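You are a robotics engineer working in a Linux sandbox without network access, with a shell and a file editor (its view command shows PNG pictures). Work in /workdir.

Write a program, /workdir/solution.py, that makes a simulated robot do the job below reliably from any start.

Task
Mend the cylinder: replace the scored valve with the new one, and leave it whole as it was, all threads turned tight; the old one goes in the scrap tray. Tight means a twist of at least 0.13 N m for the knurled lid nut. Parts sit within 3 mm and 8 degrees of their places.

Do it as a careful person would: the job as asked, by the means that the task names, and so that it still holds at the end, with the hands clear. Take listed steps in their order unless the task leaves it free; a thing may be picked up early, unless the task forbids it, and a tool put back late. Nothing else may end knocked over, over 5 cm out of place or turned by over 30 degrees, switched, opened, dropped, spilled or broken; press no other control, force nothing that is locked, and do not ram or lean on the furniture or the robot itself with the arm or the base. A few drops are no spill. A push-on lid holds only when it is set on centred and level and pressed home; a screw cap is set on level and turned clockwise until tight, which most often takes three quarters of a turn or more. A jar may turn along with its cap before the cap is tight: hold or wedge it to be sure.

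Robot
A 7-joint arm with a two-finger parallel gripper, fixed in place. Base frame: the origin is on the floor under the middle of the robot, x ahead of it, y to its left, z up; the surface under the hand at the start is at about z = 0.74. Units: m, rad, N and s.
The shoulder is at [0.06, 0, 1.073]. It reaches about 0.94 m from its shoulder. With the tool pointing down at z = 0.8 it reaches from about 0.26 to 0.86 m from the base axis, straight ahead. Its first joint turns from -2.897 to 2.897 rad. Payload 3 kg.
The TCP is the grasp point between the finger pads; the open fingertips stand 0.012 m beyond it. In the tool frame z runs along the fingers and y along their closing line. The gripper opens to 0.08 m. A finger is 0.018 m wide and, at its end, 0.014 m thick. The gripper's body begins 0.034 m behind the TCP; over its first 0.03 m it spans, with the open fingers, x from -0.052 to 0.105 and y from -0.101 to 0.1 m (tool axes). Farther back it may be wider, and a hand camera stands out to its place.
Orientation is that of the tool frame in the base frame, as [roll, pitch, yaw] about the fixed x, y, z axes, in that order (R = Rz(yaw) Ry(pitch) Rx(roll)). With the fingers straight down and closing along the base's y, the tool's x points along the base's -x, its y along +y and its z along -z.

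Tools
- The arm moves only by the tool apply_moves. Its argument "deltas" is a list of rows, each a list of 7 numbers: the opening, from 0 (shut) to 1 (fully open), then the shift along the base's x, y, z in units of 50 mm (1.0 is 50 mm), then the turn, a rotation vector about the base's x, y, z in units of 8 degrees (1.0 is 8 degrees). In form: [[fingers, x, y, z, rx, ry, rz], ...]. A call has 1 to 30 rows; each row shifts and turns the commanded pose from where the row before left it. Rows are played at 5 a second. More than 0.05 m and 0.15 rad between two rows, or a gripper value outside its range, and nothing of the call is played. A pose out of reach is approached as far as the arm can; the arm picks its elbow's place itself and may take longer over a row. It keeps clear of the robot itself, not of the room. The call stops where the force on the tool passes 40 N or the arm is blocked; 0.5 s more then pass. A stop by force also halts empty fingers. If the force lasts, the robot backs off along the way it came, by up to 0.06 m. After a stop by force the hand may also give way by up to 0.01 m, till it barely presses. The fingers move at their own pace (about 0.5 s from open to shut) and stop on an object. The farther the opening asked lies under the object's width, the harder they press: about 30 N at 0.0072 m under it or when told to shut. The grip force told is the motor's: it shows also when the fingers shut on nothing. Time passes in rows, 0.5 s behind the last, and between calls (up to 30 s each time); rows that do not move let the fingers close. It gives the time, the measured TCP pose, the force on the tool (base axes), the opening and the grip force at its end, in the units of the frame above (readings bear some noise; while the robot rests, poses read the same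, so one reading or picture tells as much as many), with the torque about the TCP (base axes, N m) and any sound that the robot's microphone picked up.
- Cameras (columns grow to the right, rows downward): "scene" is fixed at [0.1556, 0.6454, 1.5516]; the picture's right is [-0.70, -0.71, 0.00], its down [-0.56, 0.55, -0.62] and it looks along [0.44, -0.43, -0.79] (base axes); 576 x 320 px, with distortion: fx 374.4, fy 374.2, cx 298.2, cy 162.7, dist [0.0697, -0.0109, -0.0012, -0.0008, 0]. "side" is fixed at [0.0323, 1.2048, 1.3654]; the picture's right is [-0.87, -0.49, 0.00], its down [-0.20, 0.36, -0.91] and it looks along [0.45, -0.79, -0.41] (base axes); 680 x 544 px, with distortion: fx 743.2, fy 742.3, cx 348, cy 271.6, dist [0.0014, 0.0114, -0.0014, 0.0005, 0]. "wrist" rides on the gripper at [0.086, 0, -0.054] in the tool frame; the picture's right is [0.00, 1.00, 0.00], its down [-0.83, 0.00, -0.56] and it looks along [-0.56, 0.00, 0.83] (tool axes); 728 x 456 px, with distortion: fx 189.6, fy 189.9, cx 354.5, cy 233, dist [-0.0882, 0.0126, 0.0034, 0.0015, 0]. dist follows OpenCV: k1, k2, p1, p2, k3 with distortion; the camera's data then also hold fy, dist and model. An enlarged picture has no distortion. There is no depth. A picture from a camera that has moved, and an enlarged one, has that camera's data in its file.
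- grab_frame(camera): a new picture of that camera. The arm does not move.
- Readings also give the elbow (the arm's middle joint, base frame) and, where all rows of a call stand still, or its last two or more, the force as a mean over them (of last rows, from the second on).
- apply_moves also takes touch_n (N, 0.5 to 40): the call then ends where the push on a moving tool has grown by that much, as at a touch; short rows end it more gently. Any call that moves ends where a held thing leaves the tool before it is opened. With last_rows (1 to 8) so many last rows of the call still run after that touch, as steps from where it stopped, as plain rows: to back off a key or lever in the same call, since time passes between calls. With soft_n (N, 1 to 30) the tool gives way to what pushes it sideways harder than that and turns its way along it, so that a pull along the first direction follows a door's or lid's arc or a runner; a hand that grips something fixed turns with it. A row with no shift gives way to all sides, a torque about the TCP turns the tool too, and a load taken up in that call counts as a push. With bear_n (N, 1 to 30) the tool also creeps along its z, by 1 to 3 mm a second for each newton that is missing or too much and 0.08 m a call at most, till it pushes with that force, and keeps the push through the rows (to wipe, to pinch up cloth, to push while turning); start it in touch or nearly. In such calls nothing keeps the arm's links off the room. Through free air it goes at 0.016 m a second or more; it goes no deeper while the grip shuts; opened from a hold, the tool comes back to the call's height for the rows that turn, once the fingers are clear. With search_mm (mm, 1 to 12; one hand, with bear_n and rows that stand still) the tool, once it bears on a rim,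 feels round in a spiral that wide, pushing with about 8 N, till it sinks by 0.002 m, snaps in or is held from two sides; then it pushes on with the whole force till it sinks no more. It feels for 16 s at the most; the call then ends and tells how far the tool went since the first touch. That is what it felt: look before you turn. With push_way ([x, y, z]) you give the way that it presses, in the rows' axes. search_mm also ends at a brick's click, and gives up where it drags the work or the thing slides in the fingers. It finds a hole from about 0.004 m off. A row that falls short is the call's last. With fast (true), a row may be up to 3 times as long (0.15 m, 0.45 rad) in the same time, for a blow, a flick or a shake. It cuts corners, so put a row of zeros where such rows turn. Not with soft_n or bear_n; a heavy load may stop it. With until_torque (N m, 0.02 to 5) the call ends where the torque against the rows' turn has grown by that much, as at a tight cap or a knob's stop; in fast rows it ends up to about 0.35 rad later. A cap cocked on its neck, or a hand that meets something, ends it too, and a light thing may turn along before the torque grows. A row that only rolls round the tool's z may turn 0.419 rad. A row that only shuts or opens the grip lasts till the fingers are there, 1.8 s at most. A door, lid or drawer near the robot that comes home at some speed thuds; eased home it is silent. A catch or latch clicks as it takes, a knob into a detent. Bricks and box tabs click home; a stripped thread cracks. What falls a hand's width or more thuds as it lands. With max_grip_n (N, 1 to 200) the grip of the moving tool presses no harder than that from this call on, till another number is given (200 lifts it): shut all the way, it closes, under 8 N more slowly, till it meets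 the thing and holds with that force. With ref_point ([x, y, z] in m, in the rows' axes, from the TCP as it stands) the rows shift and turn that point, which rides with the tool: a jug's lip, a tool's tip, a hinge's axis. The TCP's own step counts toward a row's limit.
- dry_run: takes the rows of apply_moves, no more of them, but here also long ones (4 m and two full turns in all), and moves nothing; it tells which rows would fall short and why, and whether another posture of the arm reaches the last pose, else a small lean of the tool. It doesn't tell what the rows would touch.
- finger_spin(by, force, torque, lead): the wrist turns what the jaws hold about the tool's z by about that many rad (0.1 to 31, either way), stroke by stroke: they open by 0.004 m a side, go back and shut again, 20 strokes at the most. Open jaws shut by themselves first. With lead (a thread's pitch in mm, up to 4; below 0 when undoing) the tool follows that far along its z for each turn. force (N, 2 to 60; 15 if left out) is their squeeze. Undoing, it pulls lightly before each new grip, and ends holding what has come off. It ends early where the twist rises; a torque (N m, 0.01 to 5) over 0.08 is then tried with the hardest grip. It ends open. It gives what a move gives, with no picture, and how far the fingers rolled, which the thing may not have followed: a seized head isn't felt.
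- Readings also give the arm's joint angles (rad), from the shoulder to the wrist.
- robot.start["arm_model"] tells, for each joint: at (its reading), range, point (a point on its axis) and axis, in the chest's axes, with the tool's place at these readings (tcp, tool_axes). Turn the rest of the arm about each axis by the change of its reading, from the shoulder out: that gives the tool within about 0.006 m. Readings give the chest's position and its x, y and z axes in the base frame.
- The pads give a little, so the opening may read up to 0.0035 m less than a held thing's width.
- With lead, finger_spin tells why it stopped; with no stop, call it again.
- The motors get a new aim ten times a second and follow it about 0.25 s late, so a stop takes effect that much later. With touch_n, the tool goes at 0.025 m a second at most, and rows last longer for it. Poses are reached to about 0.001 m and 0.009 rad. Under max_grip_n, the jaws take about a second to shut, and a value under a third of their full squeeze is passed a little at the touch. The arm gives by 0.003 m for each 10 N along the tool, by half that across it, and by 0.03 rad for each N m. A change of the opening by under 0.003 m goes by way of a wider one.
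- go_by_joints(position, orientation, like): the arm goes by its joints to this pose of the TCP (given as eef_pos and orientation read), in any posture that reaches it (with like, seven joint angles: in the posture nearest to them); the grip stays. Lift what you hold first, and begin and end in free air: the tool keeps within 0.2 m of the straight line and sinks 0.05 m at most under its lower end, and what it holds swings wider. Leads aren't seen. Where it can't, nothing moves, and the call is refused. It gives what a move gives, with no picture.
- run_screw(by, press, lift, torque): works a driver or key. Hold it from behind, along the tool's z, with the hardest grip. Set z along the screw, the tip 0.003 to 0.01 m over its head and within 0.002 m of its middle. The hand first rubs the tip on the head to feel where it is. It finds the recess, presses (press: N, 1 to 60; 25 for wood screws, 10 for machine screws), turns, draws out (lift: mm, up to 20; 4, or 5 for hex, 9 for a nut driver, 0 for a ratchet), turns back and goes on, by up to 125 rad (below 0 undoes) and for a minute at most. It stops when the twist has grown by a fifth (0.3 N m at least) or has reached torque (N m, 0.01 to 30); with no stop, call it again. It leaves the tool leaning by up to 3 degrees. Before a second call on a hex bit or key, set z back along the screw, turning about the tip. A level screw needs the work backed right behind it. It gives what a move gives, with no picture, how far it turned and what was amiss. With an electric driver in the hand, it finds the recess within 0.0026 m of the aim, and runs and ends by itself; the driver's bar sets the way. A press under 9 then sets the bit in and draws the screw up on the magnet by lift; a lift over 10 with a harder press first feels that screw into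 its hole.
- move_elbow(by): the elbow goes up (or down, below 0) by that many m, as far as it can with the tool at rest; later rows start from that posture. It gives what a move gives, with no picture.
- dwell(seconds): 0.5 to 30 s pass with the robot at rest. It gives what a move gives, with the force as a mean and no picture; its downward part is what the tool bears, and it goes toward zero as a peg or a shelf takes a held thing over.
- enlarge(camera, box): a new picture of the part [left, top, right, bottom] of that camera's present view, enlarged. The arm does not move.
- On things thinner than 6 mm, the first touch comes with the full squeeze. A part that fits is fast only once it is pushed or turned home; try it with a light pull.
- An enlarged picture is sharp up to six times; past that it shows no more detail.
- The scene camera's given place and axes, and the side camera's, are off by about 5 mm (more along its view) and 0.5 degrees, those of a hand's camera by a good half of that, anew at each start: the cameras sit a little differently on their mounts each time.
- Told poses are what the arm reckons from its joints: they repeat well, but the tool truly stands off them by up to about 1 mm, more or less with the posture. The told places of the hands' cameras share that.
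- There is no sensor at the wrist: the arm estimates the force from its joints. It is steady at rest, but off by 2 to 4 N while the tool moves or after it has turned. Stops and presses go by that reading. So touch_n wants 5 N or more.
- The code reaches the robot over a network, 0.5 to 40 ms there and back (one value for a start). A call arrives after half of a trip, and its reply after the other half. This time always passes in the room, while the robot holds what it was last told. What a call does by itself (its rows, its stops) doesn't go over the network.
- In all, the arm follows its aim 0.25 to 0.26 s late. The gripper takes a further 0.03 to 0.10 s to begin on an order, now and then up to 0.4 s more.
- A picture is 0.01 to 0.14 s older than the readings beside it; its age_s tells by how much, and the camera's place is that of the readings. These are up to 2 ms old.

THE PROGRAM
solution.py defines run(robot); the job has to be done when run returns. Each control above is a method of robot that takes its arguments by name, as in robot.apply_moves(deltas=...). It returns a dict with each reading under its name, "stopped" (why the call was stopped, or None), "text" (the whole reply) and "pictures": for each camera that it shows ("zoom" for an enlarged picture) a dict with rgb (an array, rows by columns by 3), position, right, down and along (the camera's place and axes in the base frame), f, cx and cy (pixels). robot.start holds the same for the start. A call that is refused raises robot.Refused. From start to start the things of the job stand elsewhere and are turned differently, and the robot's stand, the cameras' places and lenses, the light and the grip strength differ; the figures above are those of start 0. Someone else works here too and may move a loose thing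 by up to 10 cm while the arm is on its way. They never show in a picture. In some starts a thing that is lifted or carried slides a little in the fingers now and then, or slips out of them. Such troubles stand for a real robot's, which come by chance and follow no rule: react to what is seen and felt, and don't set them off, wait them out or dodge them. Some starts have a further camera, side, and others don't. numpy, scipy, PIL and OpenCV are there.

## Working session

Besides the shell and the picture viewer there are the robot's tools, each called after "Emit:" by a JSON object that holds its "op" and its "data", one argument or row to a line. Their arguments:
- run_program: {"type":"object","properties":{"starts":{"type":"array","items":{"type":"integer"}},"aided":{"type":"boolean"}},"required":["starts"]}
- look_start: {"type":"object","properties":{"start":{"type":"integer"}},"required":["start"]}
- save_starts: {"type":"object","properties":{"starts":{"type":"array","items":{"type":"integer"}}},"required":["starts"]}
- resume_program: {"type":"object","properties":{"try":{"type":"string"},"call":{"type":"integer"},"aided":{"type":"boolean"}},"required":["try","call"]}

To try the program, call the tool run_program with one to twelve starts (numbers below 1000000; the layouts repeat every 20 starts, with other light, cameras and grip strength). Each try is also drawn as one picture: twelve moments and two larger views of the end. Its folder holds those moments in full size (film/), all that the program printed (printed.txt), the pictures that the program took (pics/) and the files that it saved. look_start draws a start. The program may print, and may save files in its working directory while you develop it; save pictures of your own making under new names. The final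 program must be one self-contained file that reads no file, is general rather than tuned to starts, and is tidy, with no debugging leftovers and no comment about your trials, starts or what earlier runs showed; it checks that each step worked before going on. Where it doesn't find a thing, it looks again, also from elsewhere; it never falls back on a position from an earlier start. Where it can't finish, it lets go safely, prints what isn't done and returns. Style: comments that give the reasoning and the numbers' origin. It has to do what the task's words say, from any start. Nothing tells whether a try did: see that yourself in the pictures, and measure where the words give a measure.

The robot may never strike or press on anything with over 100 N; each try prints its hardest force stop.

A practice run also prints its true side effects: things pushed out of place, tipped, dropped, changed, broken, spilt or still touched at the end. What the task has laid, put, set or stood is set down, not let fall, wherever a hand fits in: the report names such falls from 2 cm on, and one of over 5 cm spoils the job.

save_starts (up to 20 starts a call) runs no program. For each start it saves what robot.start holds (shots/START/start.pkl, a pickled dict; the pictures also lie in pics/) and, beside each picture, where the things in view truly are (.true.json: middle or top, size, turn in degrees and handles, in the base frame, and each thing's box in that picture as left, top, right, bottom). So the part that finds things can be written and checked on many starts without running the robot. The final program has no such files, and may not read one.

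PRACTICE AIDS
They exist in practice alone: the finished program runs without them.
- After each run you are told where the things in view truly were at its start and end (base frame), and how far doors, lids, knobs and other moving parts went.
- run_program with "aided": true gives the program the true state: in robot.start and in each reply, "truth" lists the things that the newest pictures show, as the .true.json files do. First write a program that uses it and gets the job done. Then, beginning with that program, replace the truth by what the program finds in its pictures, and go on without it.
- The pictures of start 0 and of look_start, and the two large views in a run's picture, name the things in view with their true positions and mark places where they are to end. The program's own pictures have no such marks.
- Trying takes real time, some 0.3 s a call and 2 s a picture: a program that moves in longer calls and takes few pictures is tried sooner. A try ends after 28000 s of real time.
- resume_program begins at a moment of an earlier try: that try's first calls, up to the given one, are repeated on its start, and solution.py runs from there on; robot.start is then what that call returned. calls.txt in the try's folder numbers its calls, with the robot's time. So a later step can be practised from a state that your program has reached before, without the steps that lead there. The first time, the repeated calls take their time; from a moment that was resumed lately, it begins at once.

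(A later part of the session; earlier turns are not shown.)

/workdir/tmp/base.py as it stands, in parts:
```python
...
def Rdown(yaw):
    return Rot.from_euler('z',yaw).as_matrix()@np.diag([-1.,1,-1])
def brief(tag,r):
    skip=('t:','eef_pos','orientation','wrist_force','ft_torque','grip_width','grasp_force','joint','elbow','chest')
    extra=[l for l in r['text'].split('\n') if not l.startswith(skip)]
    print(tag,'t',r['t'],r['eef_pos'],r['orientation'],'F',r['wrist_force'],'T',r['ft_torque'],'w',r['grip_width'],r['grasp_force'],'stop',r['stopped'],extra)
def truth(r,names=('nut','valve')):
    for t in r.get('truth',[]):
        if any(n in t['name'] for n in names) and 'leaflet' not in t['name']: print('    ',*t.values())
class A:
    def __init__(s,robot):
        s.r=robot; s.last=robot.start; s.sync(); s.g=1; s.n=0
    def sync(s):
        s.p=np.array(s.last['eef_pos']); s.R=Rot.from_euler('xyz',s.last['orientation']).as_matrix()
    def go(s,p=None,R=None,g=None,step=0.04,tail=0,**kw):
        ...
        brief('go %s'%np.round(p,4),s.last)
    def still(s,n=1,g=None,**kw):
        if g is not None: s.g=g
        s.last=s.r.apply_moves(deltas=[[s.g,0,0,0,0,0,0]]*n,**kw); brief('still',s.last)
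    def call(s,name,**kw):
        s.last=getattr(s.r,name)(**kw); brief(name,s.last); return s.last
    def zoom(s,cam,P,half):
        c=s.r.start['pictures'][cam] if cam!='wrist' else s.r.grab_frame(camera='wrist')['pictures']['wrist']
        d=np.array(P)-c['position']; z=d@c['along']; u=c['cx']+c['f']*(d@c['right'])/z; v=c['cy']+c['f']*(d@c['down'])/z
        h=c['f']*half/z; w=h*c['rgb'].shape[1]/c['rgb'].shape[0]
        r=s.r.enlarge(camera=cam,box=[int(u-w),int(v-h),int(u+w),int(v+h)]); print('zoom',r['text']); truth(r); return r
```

Emit:
{"op": "run_program", "data": {
  "starts": [0],
  "aided": true
}}

```text
start 0: the program ran to its end; ended at 73 s after 17 calls; force stops 0; side effects: none; picture: runs/003_start0/film.png
truly, at the start (base frame, m): new valve middle [0.591, 0.543, 0.751], turned -131.0 degrees; green valve chest middle [0.605, 0.345, 0.811], turned -90.0 degrees; valve chest lid middle [0.605, 0.345, 0.824], turned -90.0 degrees; knurled lid nut middle [0.62, 0.316, 0.834], turned -90.0 degrees; knurled lid nut middle [0.59, 0.374, 0.834], turned -90.0 degrees; scrap tray top [0.582, 0.105, 0.744], turned -99.0 degrees; scrap tray middle [0.582, 0.105, 0.746], turned -99.0 degrees
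truly, at the end (base frame, m): new valve middle [0.591, 0.543, 0.751], turned -131.0 degrees; green valve chest middle [0.605, 0.345, 0.811], turned -90.0 degrees; valve chest lid middle [0.605, 0.345, 0.824], turned -90.0 degrees; knurled lid nut middle [0.62, 0.316, 0.834], turned -90.0 degrees; knurled lid nut middle [0.59, 0.374, 0.837], turned 169.0 degrees; scrap tray top [0.582, 0.105, 0.744], turned -99.0 degrees; lagged steam cylinder middle [0.605, 0.345, 0.789], turned -90.0 degrees; shallow blue tray middle [0.619, 0.592, 0.746], turned -89.0 degrees; scrap tray middle [0.582, 0.105, 0.746], turned -99.0 degrees; valve chest leaflet middle [0.922, 0.235, 0.873], turned -91.0 degrees; yellow duster middle [0.862, 0.674, 0.759], its own corners [[0.954, 0.737, 0.755], [0.947, 0.63, 0.743], [0.754, 0.615, 0.745], [0.903, 0.775, 0.755]], 30% lying open
, 0.0, -3.142] F [-0.2, 0.2, 0.5] T [-0.08, 0.03, 0.19] w 0.0799 0.1 stop None []
go [0.59  0.374 0.9  ] t 8.6 [0.5898, 0.3738, 0.8999] [3.136, 0.004, -3.14] F [0.2, 1.5, 0.3] T [-0.23, 0.06, -0.03] w 0.04 0.0 stop None []
go [0.59  0.374 0.843] t 10.3 [0.5898, 0.3739, 0.8432] [3.14, 0.002, -3.14] F [-0.3, 1.1, 0.2] T [-0.26, -0.09, 0.14] w 0.04 0.1 stop None []
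zoom 6.87 times; it has an f, cx and cy of its own
     new valve [0.591, 0.543, 0.751] [0.024, 0.022, 0.015] -131.0 0 [0.744, 0.759]
     green valve chest [0.605, 0.345, 0.811] [0.09, 0.054, 0.018] -90.0 0 [0.802, 0.82]
     valve chest lid [0.605, 0.345, 0.824] [0.076, 0.054, 0.008] -90.0 0 [0.82, 0.828]
     knurled lid nut [0.62, 0.316, 0.834] [0.019, 0.019, 0.013] -90.0 0 [0.828, 0.841]
     knurled lid nut [0.59, 0.374, 0.834] [0.019, 0.019, 0.013] -90.0 0 [0.828, 0.841]
zoom 2.62 times; it has an f, cx and cy of its own
     new valve [0.591, 0.543, 0.751] [0.024, 0.022, 0.015] -131.0 0 [0.744, 0.759]
     green valve chest [0.605, 0.345, 0.811] [0.09, 0.054, 0.018] -90.0 0 [0.802, 0.82]
     valve chest lid [0.605, 0.345, 0.824] [0.076, 0.054, 0.008] -90.0 0 [0.82, 0.828]
     knurled lid nut [0.62, 0.316, 0.834] [0.019, 0.019, 0.013] -90.0 0 [0.828, 0.841]
     knurled lid nut [0.59, 0.374, 0.834] [0.019, 0.019, 0.013] -90.0 0 [0.828, 0.841]
finger_spin t 73.1 [0.5897, 0.3742, 0.8457] [-3.14, 0.005, 1.4] F [1.2, 0.7, 2.4] T [-0.29, 0.09, 0.32] w 0.0287 0.0 stop None ['mean force: [1.27, 0.55, 2.48]', 'fingers rolled: -17.104', 'strokes: 6']
zoom 6.87 times; it has an f, cx and cy of its own
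     new valve [0.591, 0.543, 0.751] [0.024, 0.022, 0.015] -131.0 0 [0.744, 0.759]
     green valve chest [0.605, 0.345, 0.811] [0.09, 0.054, 0.018] -90.0 0 [0.802, 0.82]
     valve chest lid [0.605, 0.345, 0.824] [0.076, 0.054, 0.008] -90.0 0 [0.82, 0.828]
     knurled lid nut [0.62, 0.316, 0.834] [0.019, 0.019, 0.013] -90.0 0 [0.828, 0.841]
     knurled lid nut [0.59, 0.374, 0.837] [0.019, 0.019, 0.013] 169.0 0 [0.831, 0.844]
zoom 2.70 times; it has an f, cx and cy of its own
     new valve [0.591, 0.543, 0.751] [0.024, 0.022, 0.015] -131.0 0 [0.744, 0.759]
     green valve chest [0.605, 0.345, 0.811] [0.09, 0.054, 0.018] -90.0 0 [0.802, 0.82]
     valve chest lid [0.605, 0.345, 0.824] [0.076, 0.054, 0.008] -90.0 0 [0.82, 0.828]
     knurled lid nut [0.62, 0.316, 0.834] [0.019, 0.019, 0.013] -90.0 0 [0.828, 0.841]
     knurled lid nut [0.59, 0.374, 0.837] [0.019, 0.019, 0.013] 169.0 0 [0.831, 0.844]
```

```bash
cd /workdir; cat > tmp/mont.py <<'EOF'
import sys,glob
from PIL import Image, ImageDraw
out=sys.argv[1]; cols=int(sys.argv[2]); w=int(sys.argv[3]); fs=sys.argv[4:]
ims=[Image.open(f).convert('RGB') for f in fs]
ims=[i.resize((w,int(i.height*w/i.width)),Image.LANCZOS) for i in ims]
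h=max(i.height for i in ims); rows=(len(ims)+cols-1)//cols
W=Image.new('RGB',(w*cols,h*rows))
for k,(i,f) in enumerate(zip(ims,fs)):
    d=ImageDraw.Draw(i); t='/'.join(f.split('/')[-3:]).replace('pics/','').replace('.png',''); d.rectangle([0,0,6*len(t)+4,12],fill='black'); d.text((2,0),t,fill='white'); W.paste(i,((k%cols)*w,(k//cols)*h))
W.save(out)
EOF
python3 tmp/mont.py tmp/m.png 3 600 runs/003_start0/pics/*zoom.png
```

```text
(no output)
```

View /workdir/tmp/m.png

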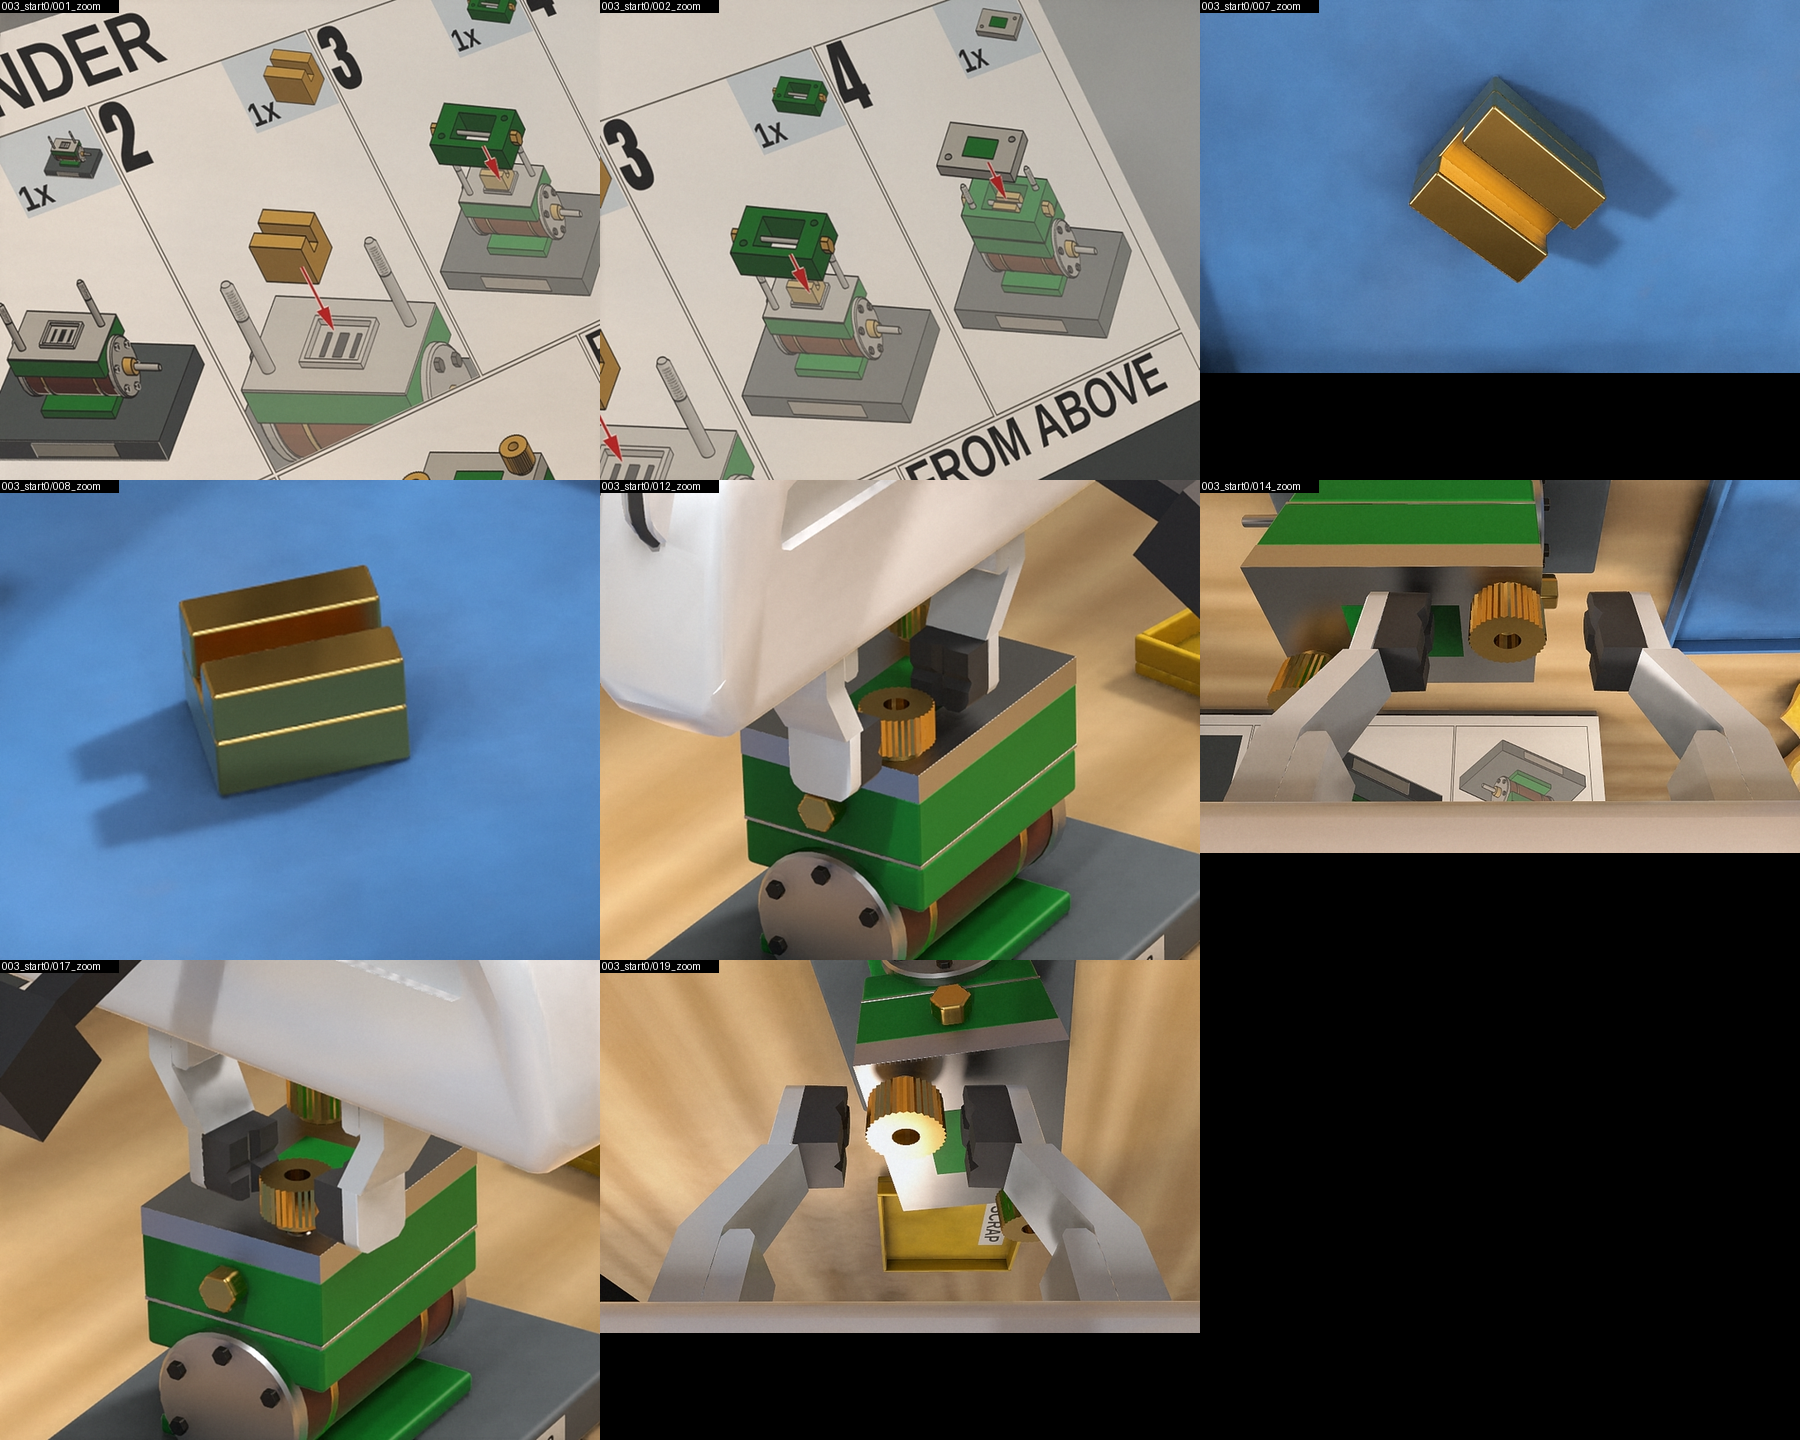

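```bash
cd /workdir; cat runs/003_start0/calls.txt; cat tmp/base.py > solution.py; cat >> solution.py <<'EOF'
def run(robot):
    a=A(robot)
    for i in range(4):
        r=a.call('finger_spin',by=-31,force=15,lead=-1.0)
        a.zoom('side',[0.59,0.374,0.84],0.06)
        if r['grip_width']<0.022: break
    a.zoom('wrist',[0.59,0.374,0.84],0.03)
    a.g=0
    a.sync(); a.go(a.p+[0,0,0.02],step=0.003,touch_n=8)
    a.zoom('side',[0.59,0.374,0.84],0.06)
    a.zoom('wrist',[0.59,0.374,0.85],0.03)
EOF
```

```text
1 0.0 s enlarge
2 0.0 s enlarge
3 4.2 s apply_moves
4 5.8 s apply_moves
5 5.8 s grab_frame
6 5.8 s enlarge
7 5.8 s enlarge
8 7.1 s apply_moves
9 8.6 s apply_moves
10 10.3 s apply_moves
11 10.3 s enlarge
12 10.3 s grab_frame
13 10.3 s enlarge
14 73.1 s finger_spin
15 73.1 s enlarge
16 73.1 s grab_frame
17 73.1 s enlarge
```

Emit:
{"op": "resume_program", "data": {
  "try": "003_start0",
  "call": 14,
  "aided": true
}}

```text
start 0: the program crashed; ended at 115 s after 1 calls; force stops 0; side effects: chest nut2 is still touched; picture: runs/004_start0/film.png
truly, at the start (base frame, m): new valve middle [0.591, 0.543, 0.751], turned -131.0 degrees; green valve chest middle [0.605, 0.345, 0.811], turned -90.0 degrees; valve chest lid middle [0.605, 0.345, 0.824], turned -90.0 degrees; knurled lid nut middle [0.62, 0.316, 0.834], turned -90.0 degrees; knurled lid nut middle [0.59, 0.374, 0.834], turned -90.0 degrees; scrap tray top [0.582, 0.105, 0.744], turned -99.0 degrees; scrap tray middle [0.582, 0.105, 0.746], turned -99.0 degrees
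truly, at the end (base frame, m): new valve middle [0.591, 0.543, 0.751], turned -131.0 degrees; green valve chest middle [0.605, 0.345, 0.811], turned -90.0 degrees; valve chest lid middle [0.605, 0.345, 0.824], turned -90.0 degrees; knurled lid nut middle [0.62, 0.316, 0.834], turned -90.0 degrees; knurled lid nut middle [0.59, 0.374, 0.844], turned -23.0 degrees; scrap tray top [0.582, 0.105, 0.744], turned -99.0 degrees; lagged steam cylinder middle [0.605, 0.345, 0.789], turned -90.0 degrees; shallow blue tray middle [0.619, 0.592, 0.746], turned -89.0 degrees; scrap tray middle [0.582, 0.105, 0.746], turned -99.0 degrees; valve chest leaflet middle [0.922, 0.235, 0.873], turned -91.0 degrees; yellow duster middle [0.862, 0.674, 0.759], its own corners [[0.954, 0.737, 0.755], [0.947, 0.63, 0.743], [0.754, 0.615, 0.745], [0.903, 0.775, 0.755]], 30% lying open
finger_spin t 114.6 [0.5897, 0.3734, 0.8522] [3.14, 0.002, 1.23] F [0.9, 0.2, 1.4] T [-0.08, 0.09, 0.09] w 0.0181 14.7 stop it has come off its thread and is still held ['fingers rolled: -9.25', 'strokes: 4', 'stopped: it has come off its thread and is still held']
Traceback (most recent call last):
  File "solution.py", line 40, in run
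    a.zoom('side',[0.59,0.374,0.84],0.06)
    ~~~~~~^^^^^^^^^^^^^^^^^^^^^^^^^^^^^^^
  File "solution.py", line 32, in zoom
    c=s.r.start['pictures'][cam] if cam!='wrist' else s.r.grab_frame(camera='wrist')['pictures']['wrist']
      ~~~~~~~~~~~~~~~~~~~~~^^^^^
KeyError: 'side'
```

```bash
cd /workdir; python3 - <<'EOF'
s=open('tmp/base.py').read()
s=s.replace("""        c=s.r.start['pictures'][cam] if cam!='wrist' else s.r.grab_frame(camera='wrist')['pictures']['wrist']
""","""        if cam=='wrist' or cam not in s.cams: s.cams[cam]=s.r.grab_frame(camera=cam)['pictures'][cam]
        c=s.cams[cam]
""").replace("s.g=1; s.n=0","s.g=1; s.n=0; s.cams={}")
open('tmp/base.py','w').write(s)
EOF
cat runs/004_start0/calls.txt | tail -3; cat tmp/base.py > solution.py; cat >> solution.py <<'EOF'
def run(robot):
    a=A(robot)
    a.zoom('side',[0.59,0.374,0.84],0.06)
    a.g=0
    a.sync(); a.go(a.p+[0,0,0.02],step=0.003,touch_n=8)
    a.zoom('side',[0.59,0.374,0.84],0.06)
    a.zoom('wrist',[0.59,0.374,0.85],0.03)
    a.go([0.56,0.62,0.88],Rdown(0))
    a.go([0.56,0.62,0.77],Rdown(0))
    a.go([0.56,0.62,0.755],Rdown(0),step=0.002,touch_n=5)
    a.still(1,g=0.5)
    a.go([0.56,0.62,0.88],Rdown(0))
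    a.go([0.62,0.316,0.88],Rdown(0))
    a.go([0.62,0.316,0.843],Rdown(0),step=0.01)
    for i in range(4):
        r=a.call('finger_spin',by=-31,force=15,lead=-1.0)
        if r['grip_width']<0.022: break
    a.g=0
    a.sync(); a.go(a.p+[0,0,0.02],step=0.003,touch_n=8)
    a.zoom('side',[0.59,0.374,0.84],0.06)
EOF
```

```text
13 10.3 s enlarge
14 73.1 s finger_spin
15 114.6 s finger_spin
```

Emit:
{"op": "resume_program", "data": {
  "try": "004_start0",
  "call": 15,
  "aided": true
}}

```text
start 0: the program crashed; ended at 119 s after 9 calls; force stops 0; side effects: chest nut2 is still touched; picture: runs/005_start0/film.png
truly, at the start (base frame, m): new valve middle [0.591, 0.543, 0.751], turned -131.0 degrees; green valve chest middle [0.605, 0.345, 0.811], turned -90.0 degrees; valve chest lid middle [0.605, 0.345, 0.824], turned -90.0 degrees; knurled lid nut middle [0.62, 0.316, 0.834], turned -90.0 degrees; knurled lid nut middle [0.59, 0.374, 0.834], turned -90.0 degrees; scrap tray top [0.582, 0.105, 0.744], turned -99.0 degrees; scrap tray middle [0.582, 0.105, 0.746], turned -99.0 degrees
truly, at the end (base frame, m): new valve middle [0.591, 0.543, 0.751], turned -131.0 degrees; green valve chest middle [0.605, 0.345, 0.811], turned -90.0 degrees; valve chest lid middle [0.605, 0.345, 0.824], turned -90.0 degrees; knurled lid nut middle [0.62, 0.316, 0.834], turned -90.0 degrees; knurled lid nut middle [0.581, 0.451, 0.866], turned 11.0 degrees; scrap tray top [0.582, 0.105, 0.744], turned -99.0 degrees; lagged steam cylinder middle [0.605, 0.345, 0.789], turned -90.0 degrees; shallow blue tray middle [0.619, 0.592, 0.746], turned -89.0 degrees; scrap tray middle [0.582, 0.105, 0.746], turned -99.0 degrees; yellow duster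 middle [0.862, 0.674, 0.759], its own corners [[0.954, 0.737, 0.755], [0.947, 0.63, 0.743], [0.754, 0.615, 0.745], [0.903, 0.775, 0.755]], 30% lying open; valve chest leaflet middle [0.922, 0.235, 0.873], turned -91.0 degrees; blue sock middle [0.7, 0.819, 0.743], its own corners (two of the hem, then the upper outer ends) [[0.519, 0.863, 0.746], [0.694, 0.735, 0.742], [0.894, 0.834, 0.743], [0.857, 0.9, 0.746]], the middle of its top edge [0.672, 0.831, 0.742], 100% lying open
0.3734 0.8723] t 116.5 [0.5901, 0.3731, 0.8731] [3.14, 0.001, 1.23] F [-0.5, 0.2, 1.4] T [-0.26, 0.03, 0.08] w 0.0178 29.8 stop None []
zoom 6.87 times; it has an f, cx and cy of its own
     new valve [0.591, 0.543, 0.751] [0.024, 0.022, 0.015] -131.0 0 [0.744, 0.759]
     green valve chest [0.605, 0.345, 0.811] [0.09, 0.054, 0.018] -90.0 0 [0.802, 0.82]
     valve chest lid [0.605, 0.345, 0.824] [0.076, 0.054, 0.008] -90.0 0 [0.82, 0.828]
     knurled lid nut [0.62, 0.316, 0.834] [0.019, 0.019, 0.013] -90.0 0 [0.828, 0.841]
     knurled lid nut [0.59, 0.373, 0.864] [0.019, 0.019, 0.013] -23.0 0 [0.858, 0.871]
zoom 4.30 times; it has an f, cx and cy of its own
     new valve [0.591, 0.543, 0.751] [0.024, 0.022, 0.015] -131.0 0 [0.744, 0.759]
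     green valve chest [0.605, 0.345, 0.811] [0.09, 0.054, 0.018] -90.0 0 [0.802, 0.82]
     valve chest lid [0.605, 0.345, 0.824] [0.076, 0.054, 0.008] -90.0 0 [0.82, 0.828]
     knurled lid nut [0.62, 0.316, 0.834] [0.019, 0.019, 0.013] -90.0 0 [0.828, 0.841]
     knurled lid nut [0.59, 0.374, 0.864] [0.019, 0.019, 0.013] -23.0 0 [0.858, 0.871]
go [0.56 0.62 0.88] t 118.3 [0.5802, 0.4508, 0.8752] [-3.14, 0.002, 1.827] F [0.1, -1.9, 0.0] T [0.01, 0.15, 0.19] w 0.0178 30.4 stop None ['out of reach, approached as far as the arm can: row 5 (row 5: joint 7 at its end (1 is at the shoulder); short by 0.005 m and 0.035 rad)']
go [0.56 0.62 0.77] t 119.0 [0.5807, 0.4505, 0.8751] [-3.14, 0.0, 1.826] F [-0.2, -0.8, 0.4] T [-0.08, 0.08, 0.24] w 0.0178 29.9 stop None ['out of reach, approached as far as the arm can: row 1 (row 1: joint 7 at its end (1 is at the shoulder); short by 0.018 m and 0.122 rad)']
Traceback (most recent call last):
  File "solution.py", line 46, in run
    a.go([0.56,0.62,0.755],Rdown(0),step=0.002,touch_n=5)
    ~~~~^^^^^^^^^^^^^^^^^^^^^^^^^^^^^^^^^^^^^^^^^^^^^^^^^
  File "solution.py", line 24, in go
    s.last=s.r.apply_moves(deltas=[list(map(float,r)) for r in rows],**kw)
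           ~~~~~~~~~~~~~~~^^^^^^^^^^^^^^^^^^^^^^^^^^^^^^^^^^^^^^^^^^^^^^^^
Refused: the rows must be a list of 1 to 30 entries
```

```bash
cd /workdir; grep -v "new valve\|chest" runs/005_start0/printed.txt; python3 tmp/mont.py tmp/m.png 2 680 runs/005_start0/pics/*zoom.png
```

```text
zoom 6.87 times; it has an f, cx and cy of its own
     knurled lid nut [0.62, 0.316, 0.834] [0.019, 0.019, 0.013] -90.0 0 [0.828, 0.841]
     knurled lid nut [0.59, 0.374, 0.844] [0.019, 0.019, 0.013] -23.0 0 [0.837, 0.85]
go [0.5898 0.3734 0.8723] t 116.5 [0.5901, 0.3731, 0.8731] [3.14, 0.001, 1.23] F [-0.5, 0.2, 1.4] T [-0.26, 0.03, 0.08] w 0.0178 29.8 stop None []
zoom 6.87 times; it has an f, cx and cy of its own
     knurled lid nut [0.62, 0.316, 0.834] [0.019, 0.019, 0.013] -90.0 0 [0.828, 0.841]
     knurled lid nut [0.59, 0.373, 0.864] [0.019, 0.019, 0.013] -23.0 0 [0.858, 0.871]
zoom 4.30 times; it has an f, cx and cy of its own
     knurled lid nut [0.62, 0.316, 0.834] [0.019, 0.019, 0.013] -90.0 0 [0.828, 0.841]
     knurled lid nut [0.59, 0.374, 0.864] [0.019, 0.019, 0.013] -23.0 0 [0.858, 0.871]
go [0.56 0.62 0.88] t 118.3 [0.5802, 0.4508, 0.8752] [-3.14, 0.002, 1.827] F [0.1, -1.9, 0.0] T [0.01, 0.15, 0.19] w 0.0178 30.4 stop None ['out of reach, approached as far as the arm can: row 5 (row 5: joint 7 at its end (1 is at the shoulder); short by 0.005 m and 0.035 rad)']
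go [0.56 0.62 0.77] t 119.0 [0.5807, 0.4505, 0.8751] [-3.14, 0.0, 1.826] F [-0.2, -0.8, 0.4] T [-0.08, 0.08, 0.24] w 0.0178 29.9 stop None ['out of reach, approached as far as the arm can: row 1 (row 1: joint 7 at its end (1 is at the shoulder); short by 0.018 m and 0.122 rad)']
Traceback (most recent call last):
  File "solution.py", line 46, in run
    a.go([0.56,0.62,0.755],Rdown(0),step=0.002,touch_n=5)
    ~~~~^^^^^^^^^^^^^^^^^^^^^^^^^^^^^^^^^^^^^^^^^^^^^^^^^
  File "solution.py", line 24, in go
    s.last=s.r.apply_moves(deltas=[list(map(float,r)) for r in rows],**kw)
           ~~~~~~~~~~~~~~~^^^^^^^^^^^^^^^^^^^^^^^^^^^^^^^^^^^^^^^^^^^^^^^^
Refused: the rows must be a list of 1 to 30 entries
```

View /workdir/tmp/m.png

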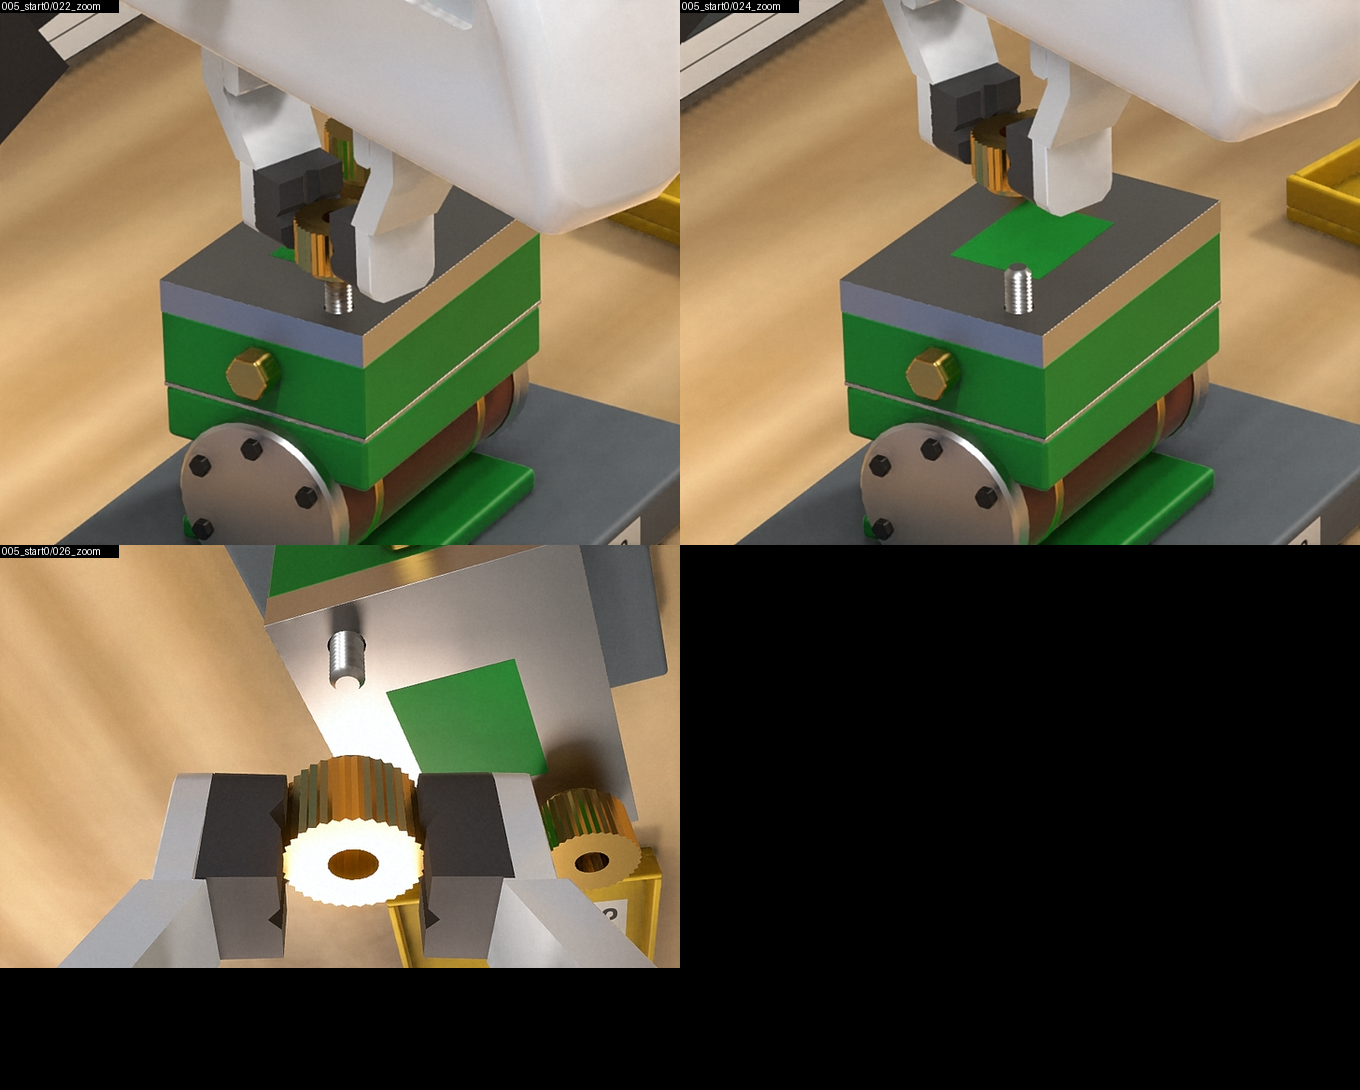

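```bash
cd /workdir; python3 - <<'EOF'
s=open('tmp/base.py').read()
i=s.index("    def go("); j=s.index("    def still")
s=s[:i]+'''    def yaw(s):
        y=np.arctan2(-s.R[1,0],-s.R[0,0]); est=np.arctan2(s.p[1],s.p[0]-0.06)-s.last['joint angles'][6]
        return y+2*np.pi*np.round((est-y)/2/np.pi)
    def go(s,p=None,yaw=None,g=None,step=0.04,tail=0,**kw):
        s.sync()
        if g is not None: s.g=g
        p=s.p if p is None else np.array(p); y0=s.yaw(); yaw=y0 if yaw is None else yaw
        d=p-s.p
        n=int(max(np.linalg.norm(d)/step,abs(yaw-y0)/0.13))+1
        rows=[]; R=s.R
        for k in range(n):
            R2=Rdown(y0+(yaw-y0)*(k+1)/n); rv=Rot.from_matrix(R2@R.T).as_rotvec(); R=R2
            rows.append([s.g,*(d/n/0.05),*(rv/np.radians(8))])
        rows+=[[s.g,0,0,0,0,0,0]]*tail
        for k in range(0,len(rows),30):
            s.last=s.r.apply_moves(deltas=[list(map(float,r)) for r in rows[k:k+30]],**kw)
            if s.last['stopped']: break
        brief('go %s'%np.round(p,4),s.last); s.sync()
'''+s[j:]
s=s.replace("print('zoom',r['text']); truth(r); return r","return r").replace("brief(name,s.last); return","brief(name,s.last); s.sync(); return").replace("brief('still',s.last)","brief('still',s.last); s.sync()")
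open('tmp/base.py','w').write(s)
EOF
cat tmp/base.py > solution.py; cat >> solution.py <<'EOF'
def run(robot):
    a=A(robot); C=np.array([0.605,0.345,0])
    Z=lambda z: np.array([0,0,z])
    a.g=0
    a.go(a.p+[0,0,0.02],step=0.003,touch_n=8)
    a.go([0.55,0.62,0.88],0)
    a.go([0.55,0.62,0.77],0)
    a.go([0.55,0.62,0.755],0,step=0.002,touch_n=5)
    a.still(1,g=0.5)
    a.go([0.55,0.62,0.88],0)
    a.go([0.62,0.316,0.88],0)
    a.go([0.62,0.316,0.843],0,step=0.01)
    for i in range(4):
        r=a.call('finger_spin',by=-31,force=15,lead=-1.0)
        if r['grip_width']<0.022: break
    a.g=0
    a.go(a.p+[0,0,0.02],step=0.003,touch_n=8)
    truth(a.zoom('side',C+Z(.82),0.06))
    a.go([0.55,0.68,0.88],0)
    a.go([0.55,0.68,0.77],0)
    a.go([0.55,0.68,0.755],0,step=0.002,touch_n=5)
    a.still(1,g=0.4)
    a.go([0.55,0.68,0.88],0)
    # lid
    a.go(C+Z(.88),np.pi/2,g=1)
    a.zoom('wrist',C+Z(.82),0.045)
    a.go(C+Z(.8335),np.pi/2,step=0.01)
    a.still(1,g=0)
    a.zoom('side',C+Z(.82),0.06)
    a.go(C+Z(.87),np.pi/2,step=0.003,touch_n=10)
    a.zoom('wrist',C+Z(.84),0.05)
    truth(a.zoom('side',C+Z(.82),0.06))
    a.go([0.47,0.40,0.88],np.pi/2)
    a.go([0.47,0.40,0.765],np.pi/2)
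    a.go([0.47,0.40,0.75],np.pi/2,step=0.002,touch_n=5)
    a.still(1,g=1)
    a.go([0.47,0.40,0.80],np.pi/2)
    a.zoom('wrist',[0.47,0.4,0.745],0.045)
    a.go([0.47,0.40,0.88],np.pi/2)
    # chest
    a.go(C+Z(.88),np.pi/2,g=1)
    a.zoom('wrist',C+Z(.82),0.045)
    a.go(C+Z(.818),np.pi/2,step=0.01)
    a.still(1,g=0)
    a.go(C+Z(.87),np.pi/2,step=0.003,touch_n=10)
    a.zoom('wrist',C+Z(.84),0.06)
    truth(a.zoom('side',C+Z(.82),0.06))
    a.go([0.47,0.28,0.88],np.pi/2)
    a.go([0.47,0.28,0.765],np.pi/2)
    a.go([0.47,0.28,0.75],np.pi/2,step=0.002,touch_n=5)
    a.still(1,g=1)
    a.go([0.47,0.28,0.80],np.pi/2)
    a.zoom('wrist',[0.47,0.28,0.75],0.045)
    a.go([0.47,0.28,0.88],np.pi/2)
    a.go(C+Z(.88),np.pi/2,g=1)
    a.zoom('wrist',C+Z(.81),0.045)
    truth(a.zoom('side',C+Z(.82),0.06))
EOF
```

```text
(no output)
```

Emit:
{"op": "resume_program", "data": {
  "try": "004_start0",
  "call": 15,
  "aided": true
}}

```text
start 0: the program ran to its end; ended at 290 s after 60 calls; force stops 0; side effects: none; picture: runs/006_start0/film.png
truly, at the start (base frame, m): new valve middle [0.591, 0.543, 0.751], turned -131.0 degrees; green valve chest middle [0.605, 0.345, 0.811], turned -90.0 degrees; valve chest lid middle [0.605, 0.345, 0.824], turned -90.0 degrees; knurled lid nut middle [0.62, 0.316, 0.834], turned -90.0 degrees; knurled lid nut middle [0.59, 0.374, 0.834], turned -90.0 degrees; scrap tray top [0.582, 0.105, 0.744], turned -99.0 degrees; scrap tray middle [0.582, 0.105, 0.746], turned -99.0 degrees
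truly, at the end (base frame, m): new valve middle [0.591, 0.543, 0.751], turned -131.0 degrees; green valve chest middle [0.605, 0.345, 0.811], turned -90.0 degrees; valve chest lid middle [0.47, 0.401, 0.744], turned -90.0 degrees; knurled lid nut middle [0.551, 0.644, 0.75], turned 107.0 degrees; knurled lid nut middle [0.55, 0.62, 0.75], turned 86.0 degrees; scored valve middle [0.604, 0.345, 0.809], turned -90.0 degrees; scrap tray top [0.582, 0.105, 0.744], turned -99.0 degrees; lagged steam cylinder middle [0.605, 0.345, 0.789], turned -90.0 degrees; scrap tray middle [0.582, 0.105, 0.746], turned -99.0 degrees; shallow blue tray middle [0.619, 0.592, 0.746], turned -89.0 degrees; valve chest leaflet middle [0.922, 0.235, 0.873], turned -91.0 degrees; yellow duster middle [0.862, 0.674, 0.759], its own corners [[0.954, 0.737, 0.755], [0.947, 0.63, 0.743], [0.754, 0.615, 0.745], [0.903, 0.775, 0.755]], 30% lying open
left the tool; the commanded pose is now the measured one ['stopped in row 18: the held thing left the tool; the commanded pose is now the measured one']
     new valve [0.591, 0.543, 0.751] [0.024, 0.022, 0.015] -131.0 0 [0.744, 0.759]
     green valve chest [0.605, 0.345, 0.811] [0.09, 0.054, 0.018] -90.0 0 [0.802, 0.82]
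     valve chest lid [0.47, 0.401, 0.744] [0.076, 0.054, 0.008] -90.0 0 [0.74, 0.748]
     knurled lid nut [0.551, 0.644, 0.75] [0.019, 0.019, 0.013] 107.0 0 [0.744, 0.757]
     knurled lid nut [0.55, 0.62, 0.75] [0.019, 0.019, 0.013] 86.0 0 [0.744, 0.757]
     scored valve [0.604, 0.345, 0.809] [0.024, 0.022, 0.015] -90.0 0 [0.802, 0.817]
go [0.47 0.28 0.88] t 282.0 [0.4699, 0.2792, 0.8799] [-3.133, 0.003, -1.571] F [-0.5, 1.0, 2.0] T [0.07, 0.01, -0.01] w 0.0 20.3 stop None []
go [0.47  0.28  0.765] t 283.1 [0.4701, 0.2808, 0.7662] [3.133, 0.0, -1.569] F [0.7, 1.1, 0.8] T [0.06, 0.23, -0.02] w 0.0 20.5 stop None []
go [0.47 0.28 0.75] t 285.4 [0.4703, 0.2801, 0.7523] [3.138, -0.007, -1.571] F [-0.8, -0.4, 2.5] T [0.07, -0.19, 0.02] w 0.0 20.6 stop stopped in row 9: the force on the tool changed by as much as was asked; the commanded pose now lies on the row's line, as far along as the tool got ["stopped in row 9: the force on the tool changed by as much as was asked; the commanded pose now lies on the row's line, as far along as the tool got"]
still t 286.6 [0.4704, 0.28, 0.7524] [3.14, -0.007, -1.571] F [-1.1, -0.2, 0.0] T [-0.01, -0.22, -0.09] w 0.0799 0.1 stop None ['mean force: [-0.86, -0.28, 0.89]']
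go [0.47 0.28 0.8 ] t 287.4 [0.4695, 0.2799, 0.7997] [-3.14, 0.009, -1.571] F [-0.7, -1.0, 1.9] T [-0.06, -0.02, 0.21] w 0.0799 0.0 stop None []
go [0.47 0.28 0.88] t 288.6 [0.4701, 0.2802, 0.8802] [-3.14, -0.003, -1.571] F [0.0, -0.5, 0.7] T [0.01, 0.01, -0.09] w 0.0799 0.0 stop None []
go [0.605 0.345 0.88 ] t 290.0 [0.6057, 0.3448, 0.8805] [3.14, -0.002, -1.571] F [-0.2, -0.3, 1.7] T [-0.28, 0.03, 0.11] w 0.0799 0.0 stop None []
     new valve [0.591, 0.543, 0.751] [0.024, 0.022, 0.015] -131.0 0 [0.744, 0.759]
     green valve chest [0.605, 0.345, 0.811] [0.09, 0.054, 0.018] -90.0 0 [0.802, 0.82]
     valve chest lid [0.47, 0.401, 0.744] [0.076, 0.054, 0.008] -90.0 0 [0.74, 0.748]
     knurled lid nut [0.551, 0.644, 0.75] [0.019, 0.019, 0.013] 107.0 0 [0.744, 0.757]
     knurled lid nut [0.55, 0.62, 0.75] [0.019, 0.019, 0.013] 86.0 0 [0.744, 0.757]
     scored valve [0.604, 0.345, 0.809] [0.024, 0.022, 0.015] -90.0 0 [0.802, 0.817]
```

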